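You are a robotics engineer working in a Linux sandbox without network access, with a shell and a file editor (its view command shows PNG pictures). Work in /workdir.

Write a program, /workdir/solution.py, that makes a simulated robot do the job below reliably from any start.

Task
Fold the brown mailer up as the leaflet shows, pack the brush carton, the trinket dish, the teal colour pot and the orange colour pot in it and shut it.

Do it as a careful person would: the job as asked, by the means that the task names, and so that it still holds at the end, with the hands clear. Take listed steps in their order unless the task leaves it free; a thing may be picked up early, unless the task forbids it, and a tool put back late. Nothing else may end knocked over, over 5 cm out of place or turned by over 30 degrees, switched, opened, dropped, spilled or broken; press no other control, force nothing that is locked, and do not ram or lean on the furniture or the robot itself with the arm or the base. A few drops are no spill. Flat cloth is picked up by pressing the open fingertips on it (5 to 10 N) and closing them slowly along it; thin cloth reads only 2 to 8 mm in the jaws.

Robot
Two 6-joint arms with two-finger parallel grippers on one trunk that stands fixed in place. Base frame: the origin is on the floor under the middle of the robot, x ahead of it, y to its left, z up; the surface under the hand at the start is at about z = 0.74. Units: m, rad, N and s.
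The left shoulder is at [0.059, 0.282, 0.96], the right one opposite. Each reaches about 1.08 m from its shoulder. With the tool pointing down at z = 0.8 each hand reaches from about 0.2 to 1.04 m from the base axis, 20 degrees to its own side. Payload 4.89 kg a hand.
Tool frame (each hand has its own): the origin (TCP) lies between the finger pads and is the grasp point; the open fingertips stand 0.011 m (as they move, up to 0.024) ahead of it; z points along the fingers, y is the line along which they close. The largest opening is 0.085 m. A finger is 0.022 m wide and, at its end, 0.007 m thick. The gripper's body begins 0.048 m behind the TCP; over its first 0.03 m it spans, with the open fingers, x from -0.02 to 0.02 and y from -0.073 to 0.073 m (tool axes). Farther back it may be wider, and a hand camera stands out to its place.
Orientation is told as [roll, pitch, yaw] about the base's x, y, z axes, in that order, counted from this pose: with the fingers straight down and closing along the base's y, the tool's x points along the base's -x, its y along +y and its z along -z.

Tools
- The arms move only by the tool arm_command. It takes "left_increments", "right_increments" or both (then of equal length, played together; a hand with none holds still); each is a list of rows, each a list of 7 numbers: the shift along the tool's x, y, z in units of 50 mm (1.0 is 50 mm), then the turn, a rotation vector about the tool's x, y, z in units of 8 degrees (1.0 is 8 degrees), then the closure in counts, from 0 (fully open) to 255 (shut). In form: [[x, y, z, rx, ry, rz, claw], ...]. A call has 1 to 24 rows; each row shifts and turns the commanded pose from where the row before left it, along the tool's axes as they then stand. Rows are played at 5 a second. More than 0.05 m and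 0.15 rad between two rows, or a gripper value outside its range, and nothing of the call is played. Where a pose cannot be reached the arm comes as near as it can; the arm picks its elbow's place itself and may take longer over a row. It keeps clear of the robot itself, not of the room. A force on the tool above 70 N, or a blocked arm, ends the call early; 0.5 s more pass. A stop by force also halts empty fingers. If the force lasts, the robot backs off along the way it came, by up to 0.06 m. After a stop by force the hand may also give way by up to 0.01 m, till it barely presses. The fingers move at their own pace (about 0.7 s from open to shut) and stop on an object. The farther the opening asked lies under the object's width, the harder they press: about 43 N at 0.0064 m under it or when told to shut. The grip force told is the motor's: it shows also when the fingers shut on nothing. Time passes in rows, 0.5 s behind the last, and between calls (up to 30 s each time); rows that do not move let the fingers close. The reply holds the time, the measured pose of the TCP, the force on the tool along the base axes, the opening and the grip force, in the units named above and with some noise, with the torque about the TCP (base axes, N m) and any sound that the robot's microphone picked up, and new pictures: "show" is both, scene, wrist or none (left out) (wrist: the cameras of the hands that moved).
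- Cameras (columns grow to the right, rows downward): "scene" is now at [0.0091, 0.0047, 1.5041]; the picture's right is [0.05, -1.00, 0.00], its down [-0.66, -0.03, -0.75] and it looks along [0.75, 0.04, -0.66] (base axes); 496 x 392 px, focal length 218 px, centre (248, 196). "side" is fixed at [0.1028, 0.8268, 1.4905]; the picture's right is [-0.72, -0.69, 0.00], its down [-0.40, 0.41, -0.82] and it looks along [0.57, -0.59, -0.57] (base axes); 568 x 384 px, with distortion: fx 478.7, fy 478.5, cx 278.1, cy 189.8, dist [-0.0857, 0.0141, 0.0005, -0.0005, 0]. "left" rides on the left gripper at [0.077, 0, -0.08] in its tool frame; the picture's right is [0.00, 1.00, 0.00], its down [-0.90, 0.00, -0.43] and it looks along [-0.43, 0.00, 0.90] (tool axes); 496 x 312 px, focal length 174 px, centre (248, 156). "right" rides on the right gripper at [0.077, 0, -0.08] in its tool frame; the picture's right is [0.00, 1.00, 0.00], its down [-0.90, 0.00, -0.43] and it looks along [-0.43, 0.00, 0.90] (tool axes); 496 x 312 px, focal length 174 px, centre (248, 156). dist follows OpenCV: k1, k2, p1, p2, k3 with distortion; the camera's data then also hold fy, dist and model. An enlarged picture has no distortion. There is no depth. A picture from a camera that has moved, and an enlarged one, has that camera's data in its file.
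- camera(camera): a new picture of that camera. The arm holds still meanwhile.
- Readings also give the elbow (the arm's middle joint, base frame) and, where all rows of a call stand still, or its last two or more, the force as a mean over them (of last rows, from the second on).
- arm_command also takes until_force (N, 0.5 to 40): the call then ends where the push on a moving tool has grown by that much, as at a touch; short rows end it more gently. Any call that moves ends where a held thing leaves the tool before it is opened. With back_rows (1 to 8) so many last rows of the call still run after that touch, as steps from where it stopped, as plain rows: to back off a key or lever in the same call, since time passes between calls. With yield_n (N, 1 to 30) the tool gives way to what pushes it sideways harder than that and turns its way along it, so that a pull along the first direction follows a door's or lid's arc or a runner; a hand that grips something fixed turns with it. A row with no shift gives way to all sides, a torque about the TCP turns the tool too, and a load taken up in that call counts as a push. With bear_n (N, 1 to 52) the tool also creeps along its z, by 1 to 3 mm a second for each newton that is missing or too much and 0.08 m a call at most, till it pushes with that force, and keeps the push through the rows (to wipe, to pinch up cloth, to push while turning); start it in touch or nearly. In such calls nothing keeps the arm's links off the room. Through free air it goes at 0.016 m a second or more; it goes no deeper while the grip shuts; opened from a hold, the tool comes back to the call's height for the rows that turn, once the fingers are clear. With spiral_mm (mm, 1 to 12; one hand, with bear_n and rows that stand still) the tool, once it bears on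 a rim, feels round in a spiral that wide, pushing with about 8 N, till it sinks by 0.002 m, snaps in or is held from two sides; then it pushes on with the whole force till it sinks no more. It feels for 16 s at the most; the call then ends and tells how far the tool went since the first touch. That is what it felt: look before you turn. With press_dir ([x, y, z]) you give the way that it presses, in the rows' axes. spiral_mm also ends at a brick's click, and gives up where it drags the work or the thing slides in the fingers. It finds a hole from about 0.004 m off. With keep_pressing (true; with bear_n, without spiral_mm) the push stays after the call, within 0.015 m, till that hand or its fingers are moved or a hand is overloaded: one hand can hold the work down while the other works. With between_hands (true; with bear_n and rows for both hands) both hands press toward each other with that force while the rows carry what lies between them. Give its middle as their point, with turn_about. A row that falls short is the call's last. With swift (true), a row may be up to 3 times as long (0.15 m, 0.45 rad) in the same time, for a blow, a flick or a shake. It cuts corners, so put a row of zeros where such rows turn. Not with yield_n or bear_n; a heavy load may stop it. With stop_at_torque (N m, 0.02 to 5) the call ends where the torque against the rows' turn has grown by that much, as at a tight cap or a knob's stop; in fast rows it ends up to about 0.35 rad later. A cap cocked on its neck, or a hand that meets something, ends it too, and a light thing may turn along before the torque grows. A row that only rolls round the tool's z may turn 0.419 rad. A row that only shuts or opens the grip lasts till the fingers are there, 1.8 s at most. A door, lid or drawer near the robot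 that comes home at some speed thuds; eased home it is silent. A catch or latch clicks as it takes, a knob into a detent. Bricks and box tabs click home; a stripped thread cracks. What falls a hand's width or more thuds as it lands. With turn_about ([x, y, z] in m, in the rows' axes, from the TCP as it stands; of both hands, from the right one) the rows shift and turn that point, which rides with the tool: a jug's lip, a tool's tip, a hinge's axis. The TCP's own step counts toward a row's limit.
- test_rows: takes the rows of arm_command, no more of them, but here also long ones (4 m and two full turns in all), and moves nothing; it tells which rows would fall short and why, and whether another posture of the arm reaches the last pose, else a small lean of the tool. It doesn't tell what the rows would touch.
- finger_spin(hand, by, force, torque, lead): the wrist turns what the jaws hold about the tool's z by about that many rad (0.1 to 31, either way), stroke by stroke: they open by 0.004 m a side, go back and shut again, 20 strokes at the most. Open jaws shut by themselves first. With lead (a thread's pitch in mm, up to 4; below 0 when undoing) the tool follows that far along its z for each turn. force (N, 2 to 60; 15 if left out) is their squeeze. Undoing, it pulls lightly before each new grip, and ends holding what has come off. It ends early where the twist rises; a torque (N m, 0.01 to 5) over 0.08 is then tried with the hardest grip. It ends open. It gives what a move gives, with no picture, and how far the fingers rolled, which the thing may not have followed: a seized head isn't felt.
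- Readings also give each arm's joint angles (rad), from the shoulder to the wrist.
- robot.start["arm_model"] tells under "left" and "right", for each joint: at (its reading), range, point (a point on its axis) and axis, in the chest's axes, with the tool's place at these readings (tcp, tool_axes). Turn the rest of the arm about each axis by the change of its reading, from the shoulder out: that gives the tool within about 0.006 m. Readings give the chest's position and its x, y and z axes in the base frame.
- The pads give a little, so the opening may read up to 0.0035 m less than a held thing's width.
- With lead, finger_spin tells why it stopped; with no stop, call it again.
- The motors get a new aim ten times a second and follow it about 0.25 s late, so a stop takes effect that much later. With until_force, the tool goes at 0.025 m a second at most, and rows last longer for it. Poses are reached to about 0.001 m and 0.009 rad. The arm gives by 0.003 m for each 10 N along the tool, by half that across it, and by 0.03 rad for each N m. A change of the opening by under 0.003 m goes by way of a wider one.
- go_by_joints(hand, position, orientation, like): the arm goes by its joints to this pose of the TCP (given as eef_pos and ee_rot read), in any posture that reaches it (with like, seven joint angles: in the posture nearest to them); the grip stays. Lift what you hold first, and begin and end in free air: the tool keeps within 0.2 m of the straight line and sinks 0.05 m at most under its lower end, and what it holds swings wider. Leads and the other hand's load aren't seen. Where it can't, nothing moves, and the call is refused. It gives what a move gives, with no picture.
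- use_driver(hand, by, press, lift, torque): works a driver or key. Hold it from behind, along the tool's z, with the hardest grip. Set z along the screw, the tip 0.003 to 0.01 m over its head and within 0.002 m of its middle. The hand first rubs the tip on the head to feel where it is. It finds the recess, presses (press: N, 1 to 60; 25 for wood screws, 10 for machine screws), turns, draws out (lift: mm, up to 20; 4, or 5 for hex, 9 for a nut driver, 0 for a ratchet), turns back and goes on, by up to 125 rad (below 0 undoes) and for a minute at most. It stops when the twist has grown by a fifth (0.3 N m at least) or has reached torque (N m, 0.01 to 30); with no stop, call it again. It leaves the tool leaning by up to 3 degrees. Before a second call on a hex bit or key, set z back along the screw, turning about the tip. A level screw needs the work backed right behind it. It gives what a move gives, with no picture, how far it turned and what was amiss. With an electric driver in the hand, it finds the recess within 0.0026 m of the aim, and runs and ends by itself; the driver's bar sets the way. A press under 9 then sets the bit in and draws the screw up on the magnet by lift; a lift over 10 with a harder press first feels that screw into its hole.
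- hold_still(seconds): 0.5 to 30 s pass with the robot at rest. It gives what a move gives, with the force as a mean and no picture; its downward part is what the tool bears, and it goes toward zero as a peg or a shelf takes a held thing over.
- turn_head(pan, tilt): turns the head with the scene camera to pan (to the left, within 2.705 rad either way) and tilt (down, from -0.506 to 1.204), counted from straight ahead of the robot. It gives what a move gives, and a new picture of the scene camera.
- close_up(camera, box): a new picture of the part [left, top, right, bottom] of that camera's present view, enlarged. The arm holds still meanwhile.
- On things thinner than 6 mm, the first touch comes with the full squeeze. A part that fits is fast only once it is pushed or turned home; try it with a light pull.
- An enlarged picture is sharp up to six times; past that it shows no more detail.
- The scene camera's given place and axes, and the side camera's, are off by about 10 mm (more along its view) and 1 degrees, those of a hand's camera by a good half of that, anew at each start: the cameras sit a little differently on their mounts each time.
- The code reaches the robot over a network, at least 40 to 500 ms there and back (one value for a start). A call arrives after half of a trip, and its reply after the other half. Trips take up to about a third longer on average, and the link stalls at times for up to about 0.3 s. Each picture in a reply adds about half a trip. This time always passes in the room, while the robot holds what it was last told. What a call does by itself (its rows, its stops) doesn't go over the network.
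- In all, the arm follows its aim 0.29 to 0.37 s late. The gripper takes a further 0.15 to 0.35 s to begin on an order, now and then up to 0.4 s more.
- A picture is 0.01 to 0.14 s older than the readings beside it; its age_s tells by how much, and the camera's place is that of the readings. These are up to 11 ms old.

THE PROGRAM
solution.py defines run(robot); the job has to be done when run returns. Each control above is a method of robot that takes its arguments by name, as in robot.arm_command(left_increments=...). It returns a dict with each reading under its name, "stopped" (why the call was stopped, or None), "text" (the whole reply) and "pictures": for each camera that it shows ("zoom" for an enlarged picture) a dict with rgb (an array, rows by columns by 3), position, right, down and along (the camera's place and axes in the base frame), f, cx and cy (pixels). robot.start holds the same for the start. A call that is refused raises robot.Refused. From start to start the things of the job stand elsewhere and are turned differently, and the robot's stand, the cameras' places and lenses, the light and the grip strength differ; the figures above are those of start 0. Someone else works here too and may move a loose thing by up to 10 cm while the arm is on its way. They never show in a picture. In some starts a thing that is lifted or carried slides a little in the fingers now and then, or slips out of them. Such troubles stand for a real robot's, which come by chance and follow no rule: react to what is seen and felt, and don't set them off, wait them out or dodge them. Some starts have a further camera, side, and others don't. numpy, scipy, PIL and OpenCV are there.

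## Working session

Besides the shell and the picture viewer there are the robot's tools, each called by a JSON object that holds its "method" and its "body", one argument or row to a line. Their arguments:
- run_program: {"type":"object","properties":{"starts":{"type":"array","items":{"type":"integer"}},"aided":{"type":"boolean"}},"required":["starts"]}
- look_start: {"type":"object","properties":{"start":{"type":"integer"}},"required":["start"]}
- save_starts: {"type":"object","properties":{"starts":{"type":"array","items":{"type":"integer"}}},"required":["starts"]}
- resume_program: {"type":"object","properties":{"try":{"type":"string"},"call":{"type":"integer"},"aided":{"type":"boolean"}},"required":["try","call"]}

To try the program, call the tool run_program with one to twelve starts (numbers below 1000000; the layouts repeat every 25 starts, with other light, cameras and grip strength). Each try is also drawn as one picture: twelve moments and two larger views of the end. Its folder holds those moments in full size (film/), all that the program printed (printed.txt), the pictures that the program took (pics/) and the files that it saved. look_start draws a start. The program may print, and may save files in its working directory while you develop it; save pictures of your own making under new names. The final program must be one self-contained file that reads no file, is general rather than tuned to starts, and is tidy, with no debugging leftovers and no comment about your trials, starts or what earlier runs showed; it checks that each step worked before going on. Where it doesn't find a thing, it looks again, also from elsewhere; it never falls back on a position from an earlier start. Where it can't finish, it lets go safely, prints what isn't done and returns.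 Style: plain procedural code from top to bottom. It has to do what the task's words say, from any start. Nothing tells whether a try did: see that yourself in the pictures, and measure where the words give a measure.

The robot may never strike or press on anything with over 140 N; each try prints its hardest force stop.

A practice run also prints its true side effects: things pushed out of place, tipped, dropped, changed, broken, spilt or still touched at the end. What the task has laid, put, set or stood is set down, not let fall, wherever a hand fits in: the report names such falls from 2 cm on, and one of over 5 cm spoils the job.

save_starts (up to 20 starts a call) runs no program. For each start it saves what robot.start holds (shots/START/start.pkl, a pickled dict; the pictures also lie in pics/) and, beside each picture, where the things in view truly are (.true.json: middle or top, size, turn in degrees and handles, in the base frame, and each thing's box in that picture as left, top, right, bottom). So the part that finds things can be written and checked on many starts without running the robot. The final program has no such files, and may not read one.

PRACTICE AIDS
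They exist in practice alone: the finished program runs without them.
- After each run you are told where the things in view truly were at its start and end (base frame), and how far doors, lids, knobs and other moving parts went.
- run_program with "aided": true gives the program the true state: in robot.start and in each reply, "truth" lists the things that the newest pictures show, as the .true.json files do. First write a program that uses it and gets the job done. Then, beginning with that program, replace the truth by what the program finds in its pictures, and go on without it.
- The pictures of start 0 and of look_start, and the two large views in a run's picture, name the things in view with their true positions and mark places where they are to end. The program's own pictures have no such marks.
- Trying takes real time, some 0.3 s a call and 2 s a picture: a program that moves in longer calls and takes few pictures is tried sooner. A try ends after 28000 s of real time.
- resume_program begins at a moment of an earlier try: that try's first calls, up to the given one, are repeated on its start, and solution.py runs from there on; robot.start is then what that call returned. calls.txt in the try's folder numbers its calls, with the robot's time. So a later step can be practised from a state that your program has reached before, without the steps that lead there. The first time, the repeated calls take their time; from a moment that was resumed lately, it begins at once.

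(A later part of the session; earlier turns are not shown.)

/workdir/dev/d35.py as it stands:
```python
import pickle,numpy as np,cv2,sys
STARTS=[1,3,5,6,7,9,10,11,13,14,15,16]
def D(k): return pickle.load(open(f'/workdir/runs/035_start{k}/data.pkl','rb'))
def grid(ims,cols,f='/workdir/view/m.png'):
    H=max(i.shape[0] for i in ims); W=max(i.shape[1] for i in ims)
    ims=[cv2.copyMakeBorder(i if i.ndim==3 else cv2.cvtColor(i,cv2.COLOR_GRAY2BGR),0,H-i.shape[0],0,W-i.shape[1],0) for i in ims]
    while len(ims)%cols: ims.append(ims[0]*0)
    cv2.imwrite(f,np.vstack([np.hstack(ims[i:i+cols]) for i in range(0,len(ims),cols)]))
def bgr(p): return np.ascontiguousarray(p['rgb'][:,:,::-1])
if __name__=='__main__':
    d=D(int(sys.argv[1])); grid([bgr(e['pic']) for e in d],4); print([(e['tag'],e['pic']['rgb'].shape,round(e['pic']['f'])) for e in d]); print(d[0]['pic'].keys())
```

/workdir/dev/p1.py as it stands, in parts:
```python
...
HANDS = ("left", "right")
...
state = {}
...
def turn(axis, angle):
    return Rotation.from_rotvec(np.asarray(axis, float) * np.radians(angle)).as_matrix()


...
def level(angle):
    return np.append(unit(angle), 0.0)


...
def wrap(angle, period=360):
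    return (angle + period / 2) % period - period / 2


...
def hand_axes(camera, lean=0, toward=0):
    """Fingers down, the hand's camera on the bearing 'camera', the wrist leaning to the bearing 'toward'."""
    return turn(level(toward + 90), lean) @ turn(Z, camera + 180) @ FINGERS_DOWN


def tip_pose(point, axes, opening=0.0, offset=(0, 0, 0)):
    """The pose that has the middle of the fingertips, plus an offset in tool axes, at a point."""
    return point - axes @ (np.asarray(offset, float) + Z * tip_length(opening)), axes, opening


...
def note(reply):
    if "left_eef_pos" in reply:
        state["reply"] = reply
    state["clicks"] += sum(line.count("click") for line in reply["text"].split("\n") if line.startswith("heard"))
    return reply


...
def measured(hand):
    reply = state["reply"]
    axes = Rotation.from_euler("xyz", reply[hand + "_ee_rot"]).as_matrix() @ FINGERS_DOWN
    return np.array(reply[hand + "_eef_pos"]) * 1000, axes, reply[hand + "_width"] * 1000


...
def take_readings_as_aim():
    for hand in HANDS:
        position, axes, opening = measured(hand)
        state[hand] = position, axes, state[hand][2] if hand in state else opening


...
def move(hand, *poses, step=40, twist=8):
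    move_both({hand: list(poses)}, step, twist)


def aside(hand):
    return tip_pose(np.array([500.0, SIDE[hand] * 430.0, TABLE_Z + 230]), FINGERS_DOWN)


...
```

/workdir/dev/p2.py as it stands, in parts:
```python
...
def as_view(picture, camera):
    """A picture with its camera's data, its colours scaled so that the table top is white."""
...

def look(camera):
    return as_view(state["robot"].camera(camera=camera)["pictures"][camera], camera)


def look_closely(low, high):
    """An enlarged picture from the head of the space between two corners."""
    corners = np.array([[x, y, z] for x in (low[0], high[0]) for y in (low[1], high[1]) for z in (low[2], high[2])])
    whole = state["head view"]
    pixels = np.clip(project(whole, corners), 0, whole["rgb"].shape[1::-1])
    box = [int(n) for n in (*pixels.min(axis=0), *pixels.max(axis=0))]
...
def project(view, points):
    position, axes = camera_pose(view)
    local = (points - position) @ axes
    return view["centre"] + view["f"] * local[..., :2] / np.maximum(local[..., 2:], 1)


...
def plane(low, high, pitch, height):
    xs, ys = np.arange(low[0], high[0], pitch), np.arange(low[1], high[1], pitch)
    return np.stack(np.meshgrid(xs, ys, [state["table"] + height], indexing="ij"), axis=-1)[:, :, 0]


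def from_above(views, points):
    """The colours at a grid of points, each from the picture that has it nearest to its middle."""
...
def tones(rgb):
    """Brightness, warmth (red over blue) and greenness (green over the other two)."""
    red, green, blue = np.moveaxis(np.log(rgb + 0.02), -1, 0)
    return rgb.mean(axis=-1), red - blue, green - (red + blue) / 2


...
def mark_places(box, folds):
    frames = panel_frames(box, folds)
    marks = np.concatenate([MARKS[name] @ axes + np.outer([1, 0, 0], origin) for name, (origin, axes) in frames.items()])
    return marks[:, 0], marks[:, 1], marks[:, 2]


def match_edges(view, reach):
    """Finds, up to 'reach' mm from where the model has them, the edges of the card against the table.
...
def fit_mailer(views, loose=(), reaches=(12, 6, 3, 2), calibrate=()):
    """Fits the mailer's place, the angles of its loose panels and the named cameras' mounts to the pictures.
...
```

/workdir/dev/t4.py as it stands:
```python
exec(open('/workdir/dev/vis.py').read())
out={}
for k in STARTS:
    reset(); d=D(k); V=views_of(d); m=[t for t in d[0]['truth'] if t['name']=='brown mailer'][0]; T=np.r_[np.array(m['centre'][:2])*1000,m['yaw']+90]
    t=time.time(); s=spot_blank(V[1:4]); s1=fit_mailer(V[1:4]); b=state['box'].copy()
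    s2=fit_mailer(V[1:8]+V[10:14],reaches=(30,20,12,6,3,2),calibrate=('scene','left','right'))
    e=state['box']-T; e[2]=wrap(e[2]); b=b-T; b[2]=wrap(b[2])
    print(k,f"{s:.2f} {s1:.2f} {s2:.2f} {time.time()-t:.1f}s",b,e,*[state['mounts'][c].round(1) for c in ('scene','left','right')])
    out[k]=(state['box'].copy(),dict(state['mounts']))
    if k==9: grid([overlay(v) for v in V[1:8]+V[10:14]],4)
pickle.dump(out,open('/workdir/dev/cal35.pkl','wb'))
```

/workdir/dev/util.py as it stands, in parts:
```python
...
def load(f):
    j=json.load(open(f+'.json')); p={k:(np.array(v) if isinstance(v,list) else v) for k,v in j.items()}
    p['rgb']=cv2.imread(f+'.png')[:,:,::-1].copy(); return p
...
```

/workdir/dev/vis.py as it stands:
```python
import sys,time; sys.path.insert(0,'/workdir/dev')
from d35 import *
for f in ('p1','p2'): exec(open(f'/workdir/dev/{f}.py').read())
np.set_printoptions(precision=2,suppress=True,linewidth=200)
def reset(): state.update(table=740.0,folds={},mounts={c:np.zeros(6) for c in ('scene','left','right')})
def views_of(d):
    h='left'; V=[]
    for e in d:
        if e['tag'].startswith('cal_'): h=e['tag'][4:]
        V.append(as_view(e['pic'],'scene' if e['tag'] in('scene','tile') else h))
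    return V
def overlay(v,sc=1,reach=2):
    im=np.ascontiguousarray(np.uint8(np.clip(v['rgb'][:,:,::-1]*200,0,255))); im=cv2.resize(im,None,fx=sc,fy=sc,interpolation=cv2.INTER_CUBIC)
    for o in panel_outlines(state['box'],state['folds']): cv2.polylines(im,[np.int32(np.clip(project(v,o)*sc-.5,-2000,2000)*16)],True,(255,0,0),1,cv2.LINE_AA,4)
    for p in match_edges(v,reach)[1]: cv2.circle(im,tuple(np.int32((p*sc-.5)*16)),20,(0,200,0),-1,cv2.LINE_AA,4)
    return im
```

```bash
cd /workdir; cat > dev/t9.py <<'EOF'
exec(open('/workdir/dev/vis.py').read())
from scipy.optimize import least_squares
C=pickle.load(open('/workdir/dev/cal35.pkl','rb'))
cams=('scene','left','right')
rv=lambda A:np.degrees(Rotation.from_matrix(A).as_rotvec())
Mc=turn(Y,-25.5)@np.array([[0,-1,0],[1,0,0],[0,0,1.]])
for k in STARTS:
    reset(); d=D(k); V=views_of(d); s=f"{k}"
    m=[t for t in d[0]['truth'] if t['name']=='brown mailer'][0]; T=np.r_[np.array(m['centre'][:2])*1000,m['yaw']+90]
    for I in (range(4,10),range(10,16)):
        A=np.vstack([np.hstack([np.eye(3),d[i]['meas'][1]]) for i in I]); b=np.concatenate([V[i]['position']-d[i]['meas'][0] for i in I]); x=np.linalg.lstsq(A,b,rcond=None)[0]
        B=np.array([rv(V[i]['axes']@Mc.T@d[i]['meas'][1].T) for i in I]); x2=np.linalg.lstsq(A,B.ravel(),rcond=None)[0]
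        s+=f" | base{x[:3].round(1)} tool{x[3:].round(1)} r{(A@x-b).std():.2f} rot{x2.round(2)} r{(A@x2-B.ravel()).std():.2f}"
    print(s); s="   "
    for mode in ('pic','meas','pose'):
        state['box'],state['mounts']=C[k][0].copy(),dict(C[k][1]); W=[dict(v) for v in V]
        if mode!='pic':
            for i in range(4,16): p,R,_=d[i][mode]; W[i]['position']=p+R@[77,0,-80]; W[i]['axes']=R@Mc
        W=W[1:8]+W[10:14]; fit_mailer(W,reaches=(8,4,3,3),calibrate=cams); e=state['box']-T; e[2]=wrap(e[2]); pts=mark_places(state['box'],{})[0]
        r=np.concatenate([((project(v,pts[mk])-px)*nr).sum(1) for v in W[3:] for mk,px,nr,_ in [match_edges(v,4)]])
        s+=f" {mode} {np.median(abs(r))*1.48:.2f} {e.round(1)}"
    print(s)
EOF
python dev/t9.py
```

```text
1 | base[-0.8  0.8  0.5] tool[ 77.    0.1 -80. ] r0.20 rot[ 0.11 -0.12 -0.28  0.06  0.02 -0.27] r0.03 | base[ 1.2  0.9 -1. ] tool[ 77.2  -0.1 -80.4] r0.22 rot[-0.   -0.12  0.01 -0.02 -0.01  0.04] r0.06
    pic 0.41 [ 0.2  1.1 -0.4] meas 0.28 [-0.2 -0.3  0.1] pose 0.43 [ 0.   0.1 -0. ]
3 | base[-0.2 -0.9 -0.4] tool[ 77.1   0.  -80.8] r0.22 rot[ 0.04 -0.   -0.13  0.04  0.03 -0.1 ] r0.03 | base[-0.8  0.3 -0.3] tool[ 77.    0.1 -79.9] r0.18 rot[ 0.01  0.02 -0.06  0.    0.03  0.01] r0.03
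    pic 0.26 [-1.  -0.5 -0.1] meas 0.19 [-0.3 -0.1 -0.1] pose 0.42 [-0.3  0.5 -0.1]
5 | base[0.4 1.3 0.7] tool[ 77.   -0.  -79.8] r0.18 rot[-0.   -0.12 -0.05 -0.02  0.   -0.07] r0.04 | base[ 1.6 -0.2 -0.8] tool[ 77.1  -0.1 -80.2] r0.15 rot[-0.05 -0.08  0.03 -0.02 -0.01  0.02] r0.03
    pic 0.33 [0.8 0.3 0.2] meas 0.26 [-0.8  0.2  0.3] pose 0.65 [-0.7  0.3  0.3]
6 | base[-0.1 -1.4 -0. ] tool[ 77.1   0.2 -80.5] r0.16 rot[-0.01  0.1   0.09  0.01 -0.    0.08] r0.04 | base[-1.4  0.  -0.7] tool[ 77.1  -0.  -79.9] r0.19 rot[-0.03  0.06  0.12 -0.04 -0.01  0.11] r0.04
    pic 0.43 [-1.2 -0.3  0.2] meas 0.29 [-0.1  0.4 -0.1] pose 0.76 [ 0.  -0.4 -0.2]
7 | base[0.6 0.8 0.3] tool[ 76.8   0.  -79.7] r0.23 rot[ 0.07 -0.04 -0.13  0.02  0.01 -0.03] r0.04 | base[ 0.6 -0.7 -0.4] tool[ 76.7  -0.1 -79.6] r0.25 rot[ 0.13 -0.1  -0.12 -0.02  0.02 -0.  ] r0.05
    pic 0.26 [ 0.5  0.4 -0.2] meas 0.26 [-0.5  0.  -0.1] pose 0.67 [ 0.1 -0.9 -0.4]
9 | base[-1.2  0.2  1.3] tool[ 76.8   0.1 -78.8] r0.32 rot[-0.04 -0.09 -0.07  0.05  0.02 -0.06] r0.04 | base[-0.3  1.3 -0.5] tool[ 76.8  -0.1 -80. ] r0.15 rot[-0.05 -0.05 -0.   -0.04  0.03  0.03] r0.04
    pic 0.29 [-0.1  0.4 -0.7] meas 0.31 [ 0.1 -0.  -0.5] pose 0.64 [-0.1  0.7 -0.5]
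10 | base[ 0.8 -1.1  0.1] tool[ 77.    0.1 -80.3] r0.14 rot[ 0.02  0.02  0.06  0.01 -0.02 -0.  ] r0.06 | base[-0.8 -0.9 -1. ] tool[ 76.9  -0.2 -80.3] r0.19 rot[-0.04  0.03 -0.   -0.01  0.02 -0.04] r0.05
    pic 0.57 [ 0.1 -1.8  0.2] meas 0.26 [ 0.3 -0.2 -0.2] pose 0.59 [ 0.9  1.1 -0.3]
11 | base[-0.1  1.3  0.3] tool[ 76.9   0.1 -79.9] r0.24 rot[-0.06  0.08  0.09  0.02 -0.03  0.  ] r0.07 | base[ 1.2 -0.1 -0.2] tool[ 76.9  -0.1 -79.5] r0.21 rot[-0.02  0.1   0.11 -0.01 -0.02 -0.  ] r0.05
    pic 0.40 [-0.7  0.7 -0.1] meas 0.23 [-0.9  0.2 -0.1] pose 0.32 [-0.2  0.1 -0.2]
13 | base[ 0.7 -0.5  0.5] tool[ 76.8   0.1 -79.7] r0.16 rot[ 0.03 -0.01 -0.15  0.02  0.03 -0.08] r0.04 | base[-0.4 -1.1 -0.3] tool[ 77.    0.2 -79.8] r0.16 rot[ 0.01 -0.01  0.03  0.01  0.01  0.04] r0.03
    pic 0.35 [-0.4 -0.8  0.4] meas 0.23 [-0.6  0.   0.3] pose 0.53 [-0.3  0.   0.2]
14 | base[-0.9  0.3  0.5] tool[ 76.9  -0.1 -80. ] r0.22 rot[ 0.03 -0.04 -0.06 -0.   -0.01 -0.01] r0.04 | base[0.1 1.  0.5] tool[ 76.8   0.  -78.8] r0.15 rot[ 0.01 -0.05 -0.02 -0.02  0.01  0.06] r0.03
    pic 0.26 [-0.   1.3 -0.9] meas 0.25 [-0.4 -0.  -0.6] pose 0.50 [-0.3  0.  -0.8]
15 | base[-0.6 -0.5  0.6] tool[ 77.    0.  -79.5] r0.35 rot[ 0.06  0.02 -0.07 -0.   -0.03 -0.13] r0.06 | base[-1.   0.3 -0.9] tool[ 76.9   0.  -80.3] r0.31 rot[ 0.08  0.09  0.   -0.01 -0.03  0.02] r0.08
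    pic 0.26 [-0.8 -0.5  0.7] meas 0.26 [ 0.  -0.1  0.4] pose 0.41 [ 0.4 -1.   0.7]
16 | base[1.3 0.4 0.9] tool[ 77.   -0.1 -79.5] r0.21 rot[ 0.13 -0.02 -0.14  0.03 -0.   -0.13] r0.07 | base[ 0.6 -1.7 -0.8] tool[ 76.9   0.  -80.1] r0.24 rot[ 0.14  0.02 -0.13  0.01 -0.02 -0.12] r0.04
    pic 0.49 [ 1.  -1.1  0.4] meas 0.35 [-0.2 -0.6  0.1] pose 0.53 [ 0.  -0.3 -0. ]
```

```bash
cd /workdir
cat dev/p1.py dev/p2.py > solution.py; cat >> solution.py <<'EOF'

def run(robot):
    np.set_printoptions(precision=1,suppress=True,linewidth=200)
    state.update(robot=robot,clicks=0,table=740.); note(robot.start); take_readings_as_aim()
    h="left"; move("right",aside("right"))
    A=tip_pose(np.array([700.,100,800]),hand_axes(90)); move(h,A)
    def rep(tag):
        p,R,_=state[h]; m=measured(h); return f" {tag}{m[0]-p}"
    for name,d in (("x",X),("y",Y),("z",Z)):
        s=name
        for k in (-20,0,1,2,4,20,0,-1,-2,-4):
            move(h,(A[0]+d*k,A[1],0),step=10); s+=rep(k)
        print(s)
    s="fast"
    for d in (X,-X,Y,-Y,Z):
        move(h,(A[0]+d*100,A[1],0),A); s+=rep("")
    print(s)
EOF
```

```text
(no output)
```

{"method": "run_program", "body": {
  "starts": [0,6]
}}

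```text
start 0: the program ran to its end; ended at 48 s after 37 calls; force stops 0; side effects: none; picture: runs/037_start0/film.png
truly, at the start (base frame, m): brown mailer middle [0.752, 0.048, 0.741], turned -94.0 degrees; brush carton middle [0.725, 0.344, 0.749], turned -128.0 degrees; brown mailer inside top [0.756, 0.048, 0.742], turned -94.0 degrees; trinket dish middle [0.946, 0.316, 0.75], turned -110.0 degrees; colour pot middle [0.817, -0.344, 0.75], turned -179.0 degrees; colour pot middle [0.821, -0.221, 0.75], turned -159.0 degrees; brown mailer left inner wall middle [0.764, 0.224, 0.741], turned to 0.0 degrees (shut 90.0, open 0.0); brown mailer left wall top middle [0.762, 0.195, 0.741], turned to 0.0 degrees (shut 90.0, open 0.0); brown mailer left front ear middle [0.679, 0.167, 0.741], turned to -0.0 degrees (shut 90.0, open 0.0); brown mailer left outer wall middle [0.76, 0.166, 0.741], turned to -0.0 degrees (shut 90.0, open 0.0); brass thumb nut middle [0.83, 0.415, 0.746], turned -90.0 degrees; brown mailer left back ear middle [0.841, 0.155, 0.741], turned to 0.0 degrees (shut 90.0, open 0.0); letter d block middle [0.68, 0.505, 0.76], turned 94.0 degrees; letter a block middle [0.74, 0.505, 0.76], turned -85.0 degrees; brown mailer right inner wall middle [0.739, -0.128, 0.741], turned to 0.0 degrees (shut 90.0, open 0.0); brown mailer right wall top middle [0.741, -0.099, 0.741], turned to 0.0 degrees (shut 90.0, open 0.0)
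truly, at the end (base frame, m): brown mailer middle [0.752, 0.048, 0.741], turned -94.0 degrees; brush carton middle [0.725, 0.344, 0.749], turned -128.0 degrees; brown mailer inside top [0.756, 0.048, 0.742], turned -94.0 degrees; trinket dish middle [0.946, 0.316, 0.75], turned -110.0 degrees; colour pot middle [0.817, -0.344, 0.75], turned -179.0 degrees; colour pot middle [0.821, -0.221, 0.75], turned -159.0 degrees; brown mailer front wall middle [0.669, 0.054, 0.741], turned to 0.0 degrees (shut 90.0, open 0.0); brown mailer left front ear middle [0.679, 0.167, 0.741], turned to -0.0 degrees (shut 90.0, open 0.0); brown mailer left outer wall middle [0.76, 0.166, 0.741], turned to -0.0 degrees (shut 90.0, open 0.0); brown mailer left wall top middle [0.762, 0.195, 0.741], turned to 0.0 degrees (shut 90.0, open 0.0); brown mailer left inner wall middle [0.764, 0.224, 0.741], turned to 0.0 degrees (shut 90.0, open 0.0); brown mailer back wall middle [0.834, 0.042, 0.741], turned to -0.0 degrees (shut 90.0, open 0.0); brown mailer left back ear middle [0.841, 0.155, 0.741], turned to 0.0 degrees (shut 90.0, open 0.0); brown mailer right front ear middle [0.662, -0.059, 0.741], turned to -0.0 degrees (shut 90.0, open 0.0); brown mailer right outer wall middle [0.743, -0.07, 0.741], turned to 0.0 degrees (shut 90.0, open 0.0); brown mailer right wall top middle [0.741, -0.099, 0.741], turned to 0.0 degrees (shut 90.0, open 0.0)
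truly, parts that move: brown mailer left inner wall turns from 90 (shut) to 0 (open) degrees: 0 at the start, 0 to 0 on the way, 0 at the end; brown mailer left wall top turns from 90 (shut) to 0 (open) degrees: 0 at the start, 0 to 0 on the way, 0 at the end; brown mailer left front ear turns from 90 (shut) to 0 (open) degrees: -0 at the start, -0 to -0 on the way, -0 at the end; brown mailer left outer wall turns from 90 (shut) to 0 (open) degrees: -0 at the start, -0 to -0 on the way, -0 at the end; brown mailer left back ear turns from 90 (shut) to 0 (open) degrees: 0 at the start, 0 to 0 on the way, 0 at the end; brown mailer right inner wall turns from 90 (shut) to 0 (open) degrees: 0 at the start, 0 to 0 on the way, 0 at the end; brown mailer right wall top turns from 90 (shut) to 0 (open) degrees: 0 at the start, 0 to 0 on the way, 0 at the end; brown mailer front wall turns from 90 (shut) to 0 (open) degrees: 0 at the start, 0 to 0 on the way, 0 at the end
x -20[-0.3  0.4 -0.1] 0[-0.7  0.3 -0.2] 1[-0.7  0.3  0. ] 2[-0.8  0.3 -0.2] 4[-0.7  0.3  0. ] 20[-0.9 -0.2 -0.2] 0[-0.2  0.3 -0.2] -1[-0.3  0.2  0. ] -2[-0.3  0.1  0. ] -4[-0.6  0.1 -0.2]
y -20[-0.3  0.   0.2] 0[-0.7  0.3 -0.4] 1[-0.6 -0.6 -0.4] 2[ 0.3  0.5 -0.3] 4[ 0.   0.5 -0.4] 20[0.1 0.  0.4] 0[-0.3  0.1  0.2] -1[-0.4  0.1  0.1] -2[-0.2 -0.2  0.2] -4[-0.2 -0.1  0.1]
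z -20[-0.6  0.5 -0.4] 0[-0.3 -0.7  0.3] 1[-0.2  0.4  0.4] 2[-0.3 -0.1  0.2] 4[-0.2  0.   0.3] 20[-0.7 -0.2 -0.2] 0[-0.5  0.1  0.4] -1[-0.5 -0.1  0.5] -2[-0.5  0.3  0.5] -4[-0.4 -0.8  0.3]
fast [ 1.  -0.1 -0.7] [-0.1 -0.5  0.1] [ 0.5  0.  -1.4] [-0.6  0.  -0.8] [-0.2 -0.2 -0.1]

start 6: the program ran to its end; ended at 62 s after 37 calls; force stops 0; side effects: none; picture: runs/037_start6/film.png
truly, at the start (base frame, m): brown mailer middle [0.814, -0.205, 0.741], turned 14.0 degrees; brush carton middle [0.745, 0.205, 0.749], turned 147.0 degrees; brown mailer inside top [0.813, -0.201, 0.742], turned 14.0 degrees; trinket dish middle [0.987, 0.155, 0.75], turned -74.0 degrees; colour pot middle [0.956, -0.345, 0.75], turned 148.0 degrees; colour pot middle [0.767, -0.437, 0.75], turned -58.0 degrees; brown mailer left inner wall middle [0.643, -0.247, 0.741], turned to -0.0 degrees (shut 90.0, open 0.0); brown mailer left wall top middle [0.671, -0.24, 0.741], turned to -0.0 degrees (shut 90.0, open 0.0); brown mailer left front ear middle [0.724, -0.311, 0.741], turned to -0.0 degrees (shut 90.0, open 0.0); brown mailer left outer wall middle [0.699, -0.233, 0.741], turned to -0.0 degrees (shut 90.0, open 0.0); brown mailer left back ear middle [0.685, -0.153, 0.741], turned to 0.0 degrees (shut 90.0, open 0.0); brown mailer tuck flap middle [0.756, 0.032, 0.741], turned to -0.0 degrees (shut 90.0, open 0.0); letter d block middle [0.73, 0.405, 0.76], turned 94.0 degrees; pouring collar middle [0.74, -0.55, 0.746], turned -90.0 degrees; brown mailer front wall middle [0.834, -0.285, 0.741], turned to 0.0 degrees (shut 90.0, open 0.0); letter a block middle [0.79, 0.405, 0.76], turned -85.0 degrees
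truly, at the end (base frame, m): brown mailer middle [0.814, -0.205, 0.741], turned 14.0 degrees; brush carton middle [0.745, 0.205, 0.749], turned 147.0 degrees; brown mailer inside top [0.813, -0.201, 0.742], turned 14.0 degrees; trinket dish middle [0.987, 0.155, 0.75], turned -74.0 degrees; colour pot middle [0.956, -0.345, 0.75], turned 148.0 degrees; colour pot middle [0.767, -0.437, 0.75], turned -58.0 degrees; brown mailer tuck flap middle [0.756, 0.032, 0.741], turned to -0.0 degrees (shut 90.0, open 0.0); brown mailer lid middle [0.774, -0.045, 0.741], turned to -0.0 degrees (shut 90.0, open 0.0); brown mailer left lid wing middle [0.674, -0.067, 0.741], turned to 0.0 degrees (shut 90.0, open 0.0); brown mailer right lid wing middle [0.874, -0.018, 0.741], turned to 0.0 degrees (shut 90.0, open 0.0); brown mailer back wall middle [0.794, -0.124, 0.741], turned to -0.0 degrees (shut 90.0, open 0.0); brown mailer left back ear middle [0.685, -0.153, 0.741], turned to 0.0 degrees (shut 90.0, open 0.0); brass thumb nut middle [0.88, 0.315, 0.746], turned -90.0 degrees; brown mailer right back ear middle [0.904, -0.099, 0.741], turned to 0.0 degrees (shut 90.0, open 0.0); letter d block middle [0.73, 0.405, 0.76], turned 94.0 degrees; letter a block middle [0.79, 0.405, 0.76], turned -85.0 degrees
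truly, parts that move: brown mailer left inner wall turns from 90 (shut) to 0 (open) degrees: -0 at the start, -0 to -0 on the way, -0 at the end; brown mailer left wall top turns from 90 (shut) to 0 (open) degrees: -0 at the start, -0 to -0 on the way, -0 at the end; brown mailer left front ear turns from 90 (shut) to 0 (open) degrees: -0 at the start, -0 to -0 on the way, -0 at the end; brown mailer left outer wall turns from 90 (shut) to 0 (open) degrees: -0 at the start, -0 to -0 on the way, -0 at the end; brown mailer left back ear turns from 90 (shut) to 0 (open) degrees: 0 at the start, 0 to 0 on the way, 0 at the end; brown mailer tuck flap turns from 90 (shut) to 0 (open) degrees: -0 at the start, -0 to -0 on the way, -0 at the end; brown mailer front wall turns from 90 (shut) to 0 (open) degrees: 0 at the start, 0 to 0 on the way, 0 at the end; brown mailer left lid wing turns from 90 (shut) to 0 (open) degrees: 0 at the start, 0 to 0 on the way, 0 at the end
x -20[0.1 0.4 2. ] 0[-0.6  0.2  2. ] 1[ 0.2 -0.1  1.3] 2[0.3 0.  1.4] 4[ 0.1 -0.3  1.2] 20[ 1.2 -0.2  0.7] 0[1.6 0.  1.2] -1[1.2 0.1 1.2] -2[ 0.4 -0.8  0.6] -4[ 0.4 -0.6  0.6]
y -20[1.6 0.7 0.5] 0[ 0.3 -0.3  1. ] 1[ 0.1 -0.5  0. ] 2[ 0.1 -0.3  1.1] 4[ 0.3 -0.9  0.7] 20[ 0.2 -0.3  0.6] 0[-0.3  0.1  0.8] -1[-0.5 -1.3  0.8] -2[-0.6 -1.1  0.9] -4[ 0.4 -0.3  0.6]
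z -20[-0.1  0.4  0.6] 0[-1.5  1.   1. ] 1[-1.6  0.8  0.1] 2[-1.6  0.8 -0.9] 4[-1.  -0.1  0. ] 20[-0.5  0.  -0.6] 0[-1.5  0.1 -0.5] -1[-0.6  0.   0.3] -2[-0.7 -0.2  0.2] -4[-0.6  0.   0.2]
fast [ 1.7 -0.7  1.5] [ 1.1  1.4 -1.2] [ 2.3  2.6 -2.5] [-0.5 -0.5  1.9] [ 0.6  0.3 -0.9]
```

```bash
cd /workdir; python - <<'EOF'
s=open('dev/p2.py').read()
s=s.replace('''def look(camera):
    return as_view(state["robot"].camera(camera=camera)["pictures"][camera], camera)
''','''def look(camera):
    """A new picture. A hand's camera is placed by the arm's readings, which are finer than the picture's own data."""
    view = as_view(state["robot"].camera(camera=camera)["pictures"][camera], camera)
    if camera in HANDS:
        position, axes, _ = measured(camera)
        offset, tilt = state["seats"].setdefault(camera, (axes.T @ (view["position"] - position), axes.T @ view["axes"]))
        view.update(position=position + axes @ offset, axes=axes @ tilt)
    return view
''')
open('dev/p2.py','w').write(s)
s=open('dev/vis.py').read()
s=s.replace('''    return V
''','''        if e['meas']:
            p,R,_=e['meas']; v=V[-1]; o,t=seat.setdefault(h,(R.T@(v['position']-p),R.T@v['axes'])); v.update(position=p+R@o,axes=R@t)
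    return V
''').replace("h='left'; V=[]","h='left'; V=[]; seat={}")
open('dev/vis.py','w').write(s)
EOF
python dev/t4.py | cut -c1-75
cat > dev/t10.py <<'EOF'
exec(open('/workdir/dev/vis.py').read())
C=pickle.load(open('/workdir/dev/cal35.pkl','rb')); ims=[]; S={}
for k in STARTS:
    reset(); d=D(k); V=views_of(d); state['box'],state['mounts']=C[k]
    T=[t for t in d[0]['truth'] if t['name'] in('brush carton','colour pot')]
    for t,i in zip(T,(8,14,15)):
        c=np.array(t['centre'])*1000
        for vs in (V[1:4],[V[i]]):
            P=plane(c-60,c+60,1,10); im=from_above(vs,P); ims.append(np.uint8(np.clip(im[::-1,::-1,::-1]*200,0,255)))
            q=P-c; r=q@level(t['yaw']),q@level(t['yaw']+90); m=(abs(r[0])<44)&(abs(r[1])<12) if 'cart' in t['name'] else np.hypot(*r)<17
            b,w,g=tones(im[m]); n='carton' if 'cart' in t['name'] else 'teal' if np.median(w)<0 else 'orange'
            S.setdefault((n,len(vs)),[]).append(np.percentile([b,w,g],[15,50,85],axis=1).T.ravel())
for k,v in sorted(S.items()): print(k,'min',np.min(v,0),'max',np.max(v,0))
grid(ims,12)
EOF
python dev/t10.py
```

```text
1 0.97 0.85 0.90 1.2s [  1.17 -16.45  -0.09] [-0.24 -0.27  0.07] [ 0.9 -0.4
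3 0.98 0.20 0.75 0.8s [ 24.64 -16.77   1.14] [-0.24 -0.11 -0.12] [-4.8 -0.4
5 0.96 0.82 0.87 0.9s [  0.94 -12.17  -1.2 ] [-0.72  0.18  0.25] [-3.8  1.2
6 0.96 0.86 0.80 0.9s [ 4.83 -7.75 -0.76] [-0.07  0.42 -0.15] [ 2.9  5.2 -2
7 0.94 0.63 0.72 0.9s [-2.82 -3.95 -0.29] [-0.52  0.05 -0.07] [-6.3 -0.4 -7
9 0.94 0.91 0.89 0.9s [ 4.57 12.42 -0.74] [ 0.1  -0.07 -0.45] [ 1.6 11.2 -0
10 0.95 0.99 0.81 0.8s [-3.37  1.57 -0.26] [ 0.29 -0.14 -0.2 ] [-4.3 -2.   
11 0.98 0.22 0.65 0.8s [16.59  3.9  -0.44] [-0.87  0.23 -0.05] [ -0.4 -10.5
13 0.98 0.26 0.90 0.9s [  9.91 -17.21   0.04] [-0.56  0.04  0.32] [ -2.2 -1
14 0.96 0.97 0.89 0.8s [ 2.72 14.14  0.26] [-0.44 -0.06 -0.57] [ 5.7 -1.9 -
15 0.98 0.42 0.84 0.9s [20.02  2.03  0.53] [ 0.04 -0.04  0.38] [ 1.6  1.7 -
16 0.95 0.78 0.78 0.8s [-14.22 -23.31  -0.39] [-0.22 -0.6   0.08] [-4.7  3.
('carton', 1) min [ 0.19  0.22  0.59 -0.65  0.02  0.12  0.05  0.27  0.43] max [0.24 0.32 0.78 0.04 0.13 0.27 0.11 0.6  0.86]
('carton', 3) min [ 0.08  0.23  0.68 -0.55 -0.21 -0.    0.09  0.37  0.41] max [ 0.3   0.32  0.78 -0.05  0.03  0.41  0.12  0.68  1.14]
('orange', 1) min [ 0.3   0.47  0.66  0.45  1.12  1.39 -0.06  0.05  0.15] max [0.56 0.6  0.81 0.57 1.87 2.57 0.01 0.34 0.62]
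('orange', 3) min [ 0.31  0.6   0.77  0.43  1.04  2.14 -0.05  0.04  0.44] max [0.37 0.66 0.91 0.81 2.09 2.68 0.07 0.43 0.69]
('teal', 1) min [ 0.22  0.38  0.66 -1.67 -1.11 -0.34  0.05  0.18  0.28] max [ 0.47  0.52  0.89 -0.59 -0.38 -0.12  0.14  0.49  0.78]
('teal', 3) min [ 0.21  0.5   0.8  -1.76 -1.23 -0.45  0.1   0.37  0.59] max [ 0.31  0.58  0.9  -1.28 -0.92 -0.3   0.15  0.52  0.8 ]
```

View /workdir/view/m.png

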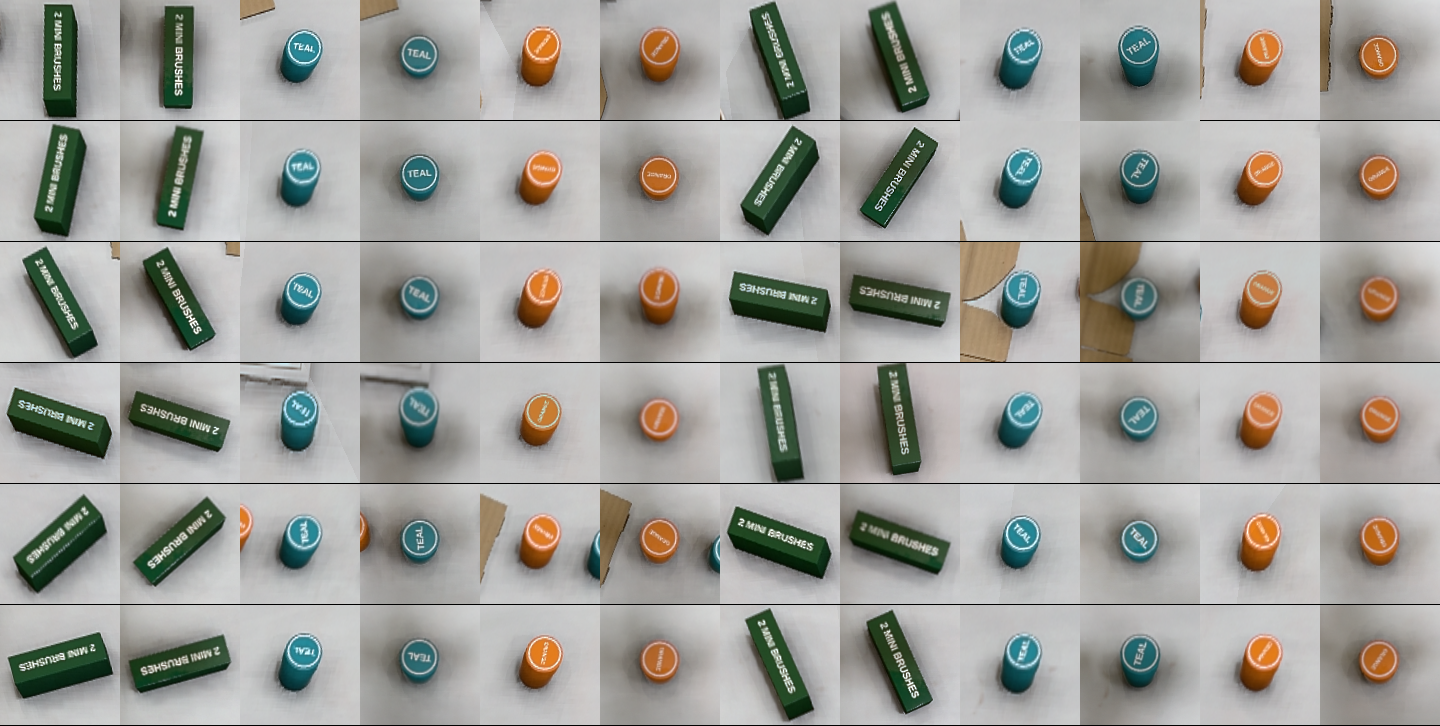

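```bash
cd /workdir; for r in 017 020 024 027 028 029 030 031 032 033 034; do echo "== $r"; sed -n '/^def run/,$p' runs/${r}_start0/solution.py | cut -c1-260; done
```

```text
== 017
def run(robot):
    init(robot,(0.753,0.0484),-93.8); h="right"
    go(right=[P(h,50,-57,100,0,g=150),P(h,50,-57,14,0,g=150)])
    go(right=P(h,50,-57,12,0)); still(0.5); print("width",S["last"]["right_width"])
    setbox((0.70,0.0),-90); go(right=P(h,50,-58,12,0),step=15); see("moved")
    back_wall("right"); rebox()
== 020
def run(robot):
    init(robot,(0.700,0.0),-90); h="left"
    go(left=[up(h,40),P(h,230,100,120,-90,40,10)],right=up("right",80)); base_hold("right")
    ear(h,1); go(left=up(h,60)); ear(h,-1); go(left=up(h,60)); see("ears")
    side_lift(h); side_roll(h); robot.camera(camera="side")
== 024
def run(robot):
    init(robot,(0.7045,0.000),-89.3); h="left"; c=(-90,0,40)
    go(left=P(h,88.5,0,20,-90,0,0,255)); 
    go(left=P(h,88.5,0,16,-90,0,0,gcount(10)))
    go(left=P(h,88.5,20,24,-90,40,-90,gcount(10)),turn=5); print("width",S["last"][h+"_width"]); see("tilted",c,120,hands=[h])
    for z in (19,16,13,10,7,4):
        go(left=P(h,88.5,20,z,-90,40,-90,gcount(10)),step=2); print("width",S["last"][h+"_width"]); see("press",c,120,hands=[h])
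    go(left=P(h,88.5,20,7,-90,40,-90,255)); print("width",S["last"][h+"_width"]); see("pinch",c,120,hands=[h])
    go(**{h:[P(h,88.5,20,20,-90,40,-90,gcount(50))]}); see("off",c,120)
== 027
def run(robot):
    init(robot,(0.7025,0.000),-89.3); h="left"; c=(-90,0,40)
    print(robot.start["text"])
    go(left=[P(h,88.5,-10,90,0,0,0),P(h,88.5,-10,62,0,0,0)]); see("above",c,120)
    for z in (57,55,53,51,49):
        r=go(left=P(h,88.5,-10,z,0,0,0),step=2); see("press",c,120)
    print(r["text"])
    go(left=P(h,88.5,-10,130,0,0,0)); see("off",c,120)
    go(right=up("right",130)); free(); rebox()
    go(right=P("right",220,-20,150,-45,15,-20),left=P(h,25,-2,150,-45,15,-20))
    base_hold("left"); h="right"
    side_lift(h); side_raise(h)
== 028
def run(robot):
    init(robot,(0.7045,-0.0005),-88.9)
    S["left"]=P("left",25,-2,4-13,-45,15,-20)[:2] if False else S["left"]
    h="right"
    side_close(h); side_click(h)
    go(left=up("left",130)); free(); rebox()
    go(left=P("left",210,-20,150,-90,20,0)); wall_hold("right")
    wing("left")
    wall_let("right"); wall_hold("left"); wing("right")
== 029
def run(robot):
    init(robot,(0.7048,0.0002),-88.2); h="right"; c=(0,20,90)
    S["grip"]["left"]=255
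    go(right=[P(h,170,20,260,0,10,0),P(h,35,50,270,0,0,0,gcount(40))])
    tuck(h)
    go(right=[P(h,0,0,260,0,20,-90,60),straddle(h,0,40,38,40,-10)]); see("over",c,190)
    wall_let("left")
    for a in ((0,55,32,40,-10),(0,80,32,40,-10),(20,85,32,40,-10),(35,88,32,40,-10),(45,92,32,40,None),(55,100,32,40,None),(65,102,30,40,None),(70,100,26,40,None),(75,98,20,40,None)):
        go(right=straddle(h,*a),step=10); see(str(a[:2]),c,190)
    go(right=up(h,60)); see("off",c,190)
== 030
def run(robot):
    init(robot,(0.7049,-0.0011),-89.2)
    go(left=P("left",210,-20,150,-90,20,0),right=P("right",210,-20,150,-90,10,0))
    pack("right",(0.817,-0.344),180,37,15,10,52,21,-90,18,180)
    pack("right",(0.821,-0.221),180,37,15,10,52,-21,-90,18,180)
    pack("left",(0.725,0.344),52,28,0,8,21,34,0,24,-90)
    pack("left",(0.946,0.316),160,58,10,7,18,-13,-90,0,0)
    rebox()
== 031
def run(robot):
    init(robot,(0.7049,-0.0011),-89.2)
    go(left=P("left",230,-20,150,-90,20,0),right=P("right",230,-20,150,-90,10,0))
    pack("right",(0.817,-0.344),180,37,15,10,52,21,-90,18,180)
    pack("right",(0.821,-0.221),180,37,15,10,52,-21,-90,18,180)
    pack("left",(0.725,0.344),52,28,0,8,21,34,0,24,-90)
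    pack("left",(0.946,0.316),160,58,10,7,18,-13,-90,0,0)
    rebox()
    wall_hold("right"); wing("left",145)
    wall_let("right"); wall_hold("left"); wing("right",145)
== 032
def run(robot):
    init(robot,(0.7068,0.000),-88.2); h="right"; c=(0,20,90)
    S["grip"]["left"]=255
    go(right=[P(h,170,20,260,0,10,0),P(h,35,50,270,0,0,0,gcount(40))])
    tuck(h)
    p=straddle(h,-5,52,24,0,0,70)
    go(right=[(p[0]+[0,0,0.05],p[1],p[2]),(p[0]+[0,0,0.012],p[1],p[2])]); see("over",c,190)
    go(right=[straddle(h,-3,70,28,0,0,70),straddle(h,0,92,32,0,0,70)],step=10); see("down",c,190)
    wall_let("left")
    for a in ((15,92,33,0,-5,65),(30,92,33,0,-15,60),(40,93,33,42),(50,96,31,41),(60,100,29,39),(66,100,27,38),(71,98,24,36),(76,96,19,34)):
        go(right=straddle(h,*a),step=10); see(str(a[:2]),c,190)
    go(right=up(h,0,gcount(60))); go(right=up(h,60)); see("off",c,190)
== 033
def run(robot):
    init(robot,(0.7047,-0.001),-89.0); h="right"
    wall_hold("right"); wing("left")
    wall_let("right"); wall_hold("left"); wing("right"); rebox()
    go(right=[P(h,170,20,260,0,10,0),P(h,35,50,270,0,0,0,gcount(40))])
    tuck(h); shut(h)
== 034
def run(robot):
    init(robot,(0.705,0.0001),-88.0); h="right"; c=(0,20,60)
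    S["right"]=straddle(h,30,92,33,0,-15,60)[:2] if False else S["right"]
    backstop("left"); see("stop",c,190)
    for a in ((40,93,33,42),(50,96,31,41),(60,100,29,39),(66,100,27,38),(71,98,24,36),(76,96,19,34)):
        go(**{h:straddle(h,*a)},step=10); see(str(a[:2]),c,190)
    go(**{h:up(h,0,gcount(60))}); go(**{h:up(h,60)}); see("off",c,190)
    go(left=[P("left",15,90,26,-60,50,30),P("left",150,100,90,-60,50,30)])
    go(right=[P(h,0,-35,125,-45),P(h,0,-35,100,-45)])
    for z in (80,65,58,55,53):
        go(right=P(h,0,-35,z,-45),step=5); see("press",c,150)
    still(5); go(right=P(h,0,-35,120,-45),step=10); see("off",c,150); still(10); see("later",c,150)
```

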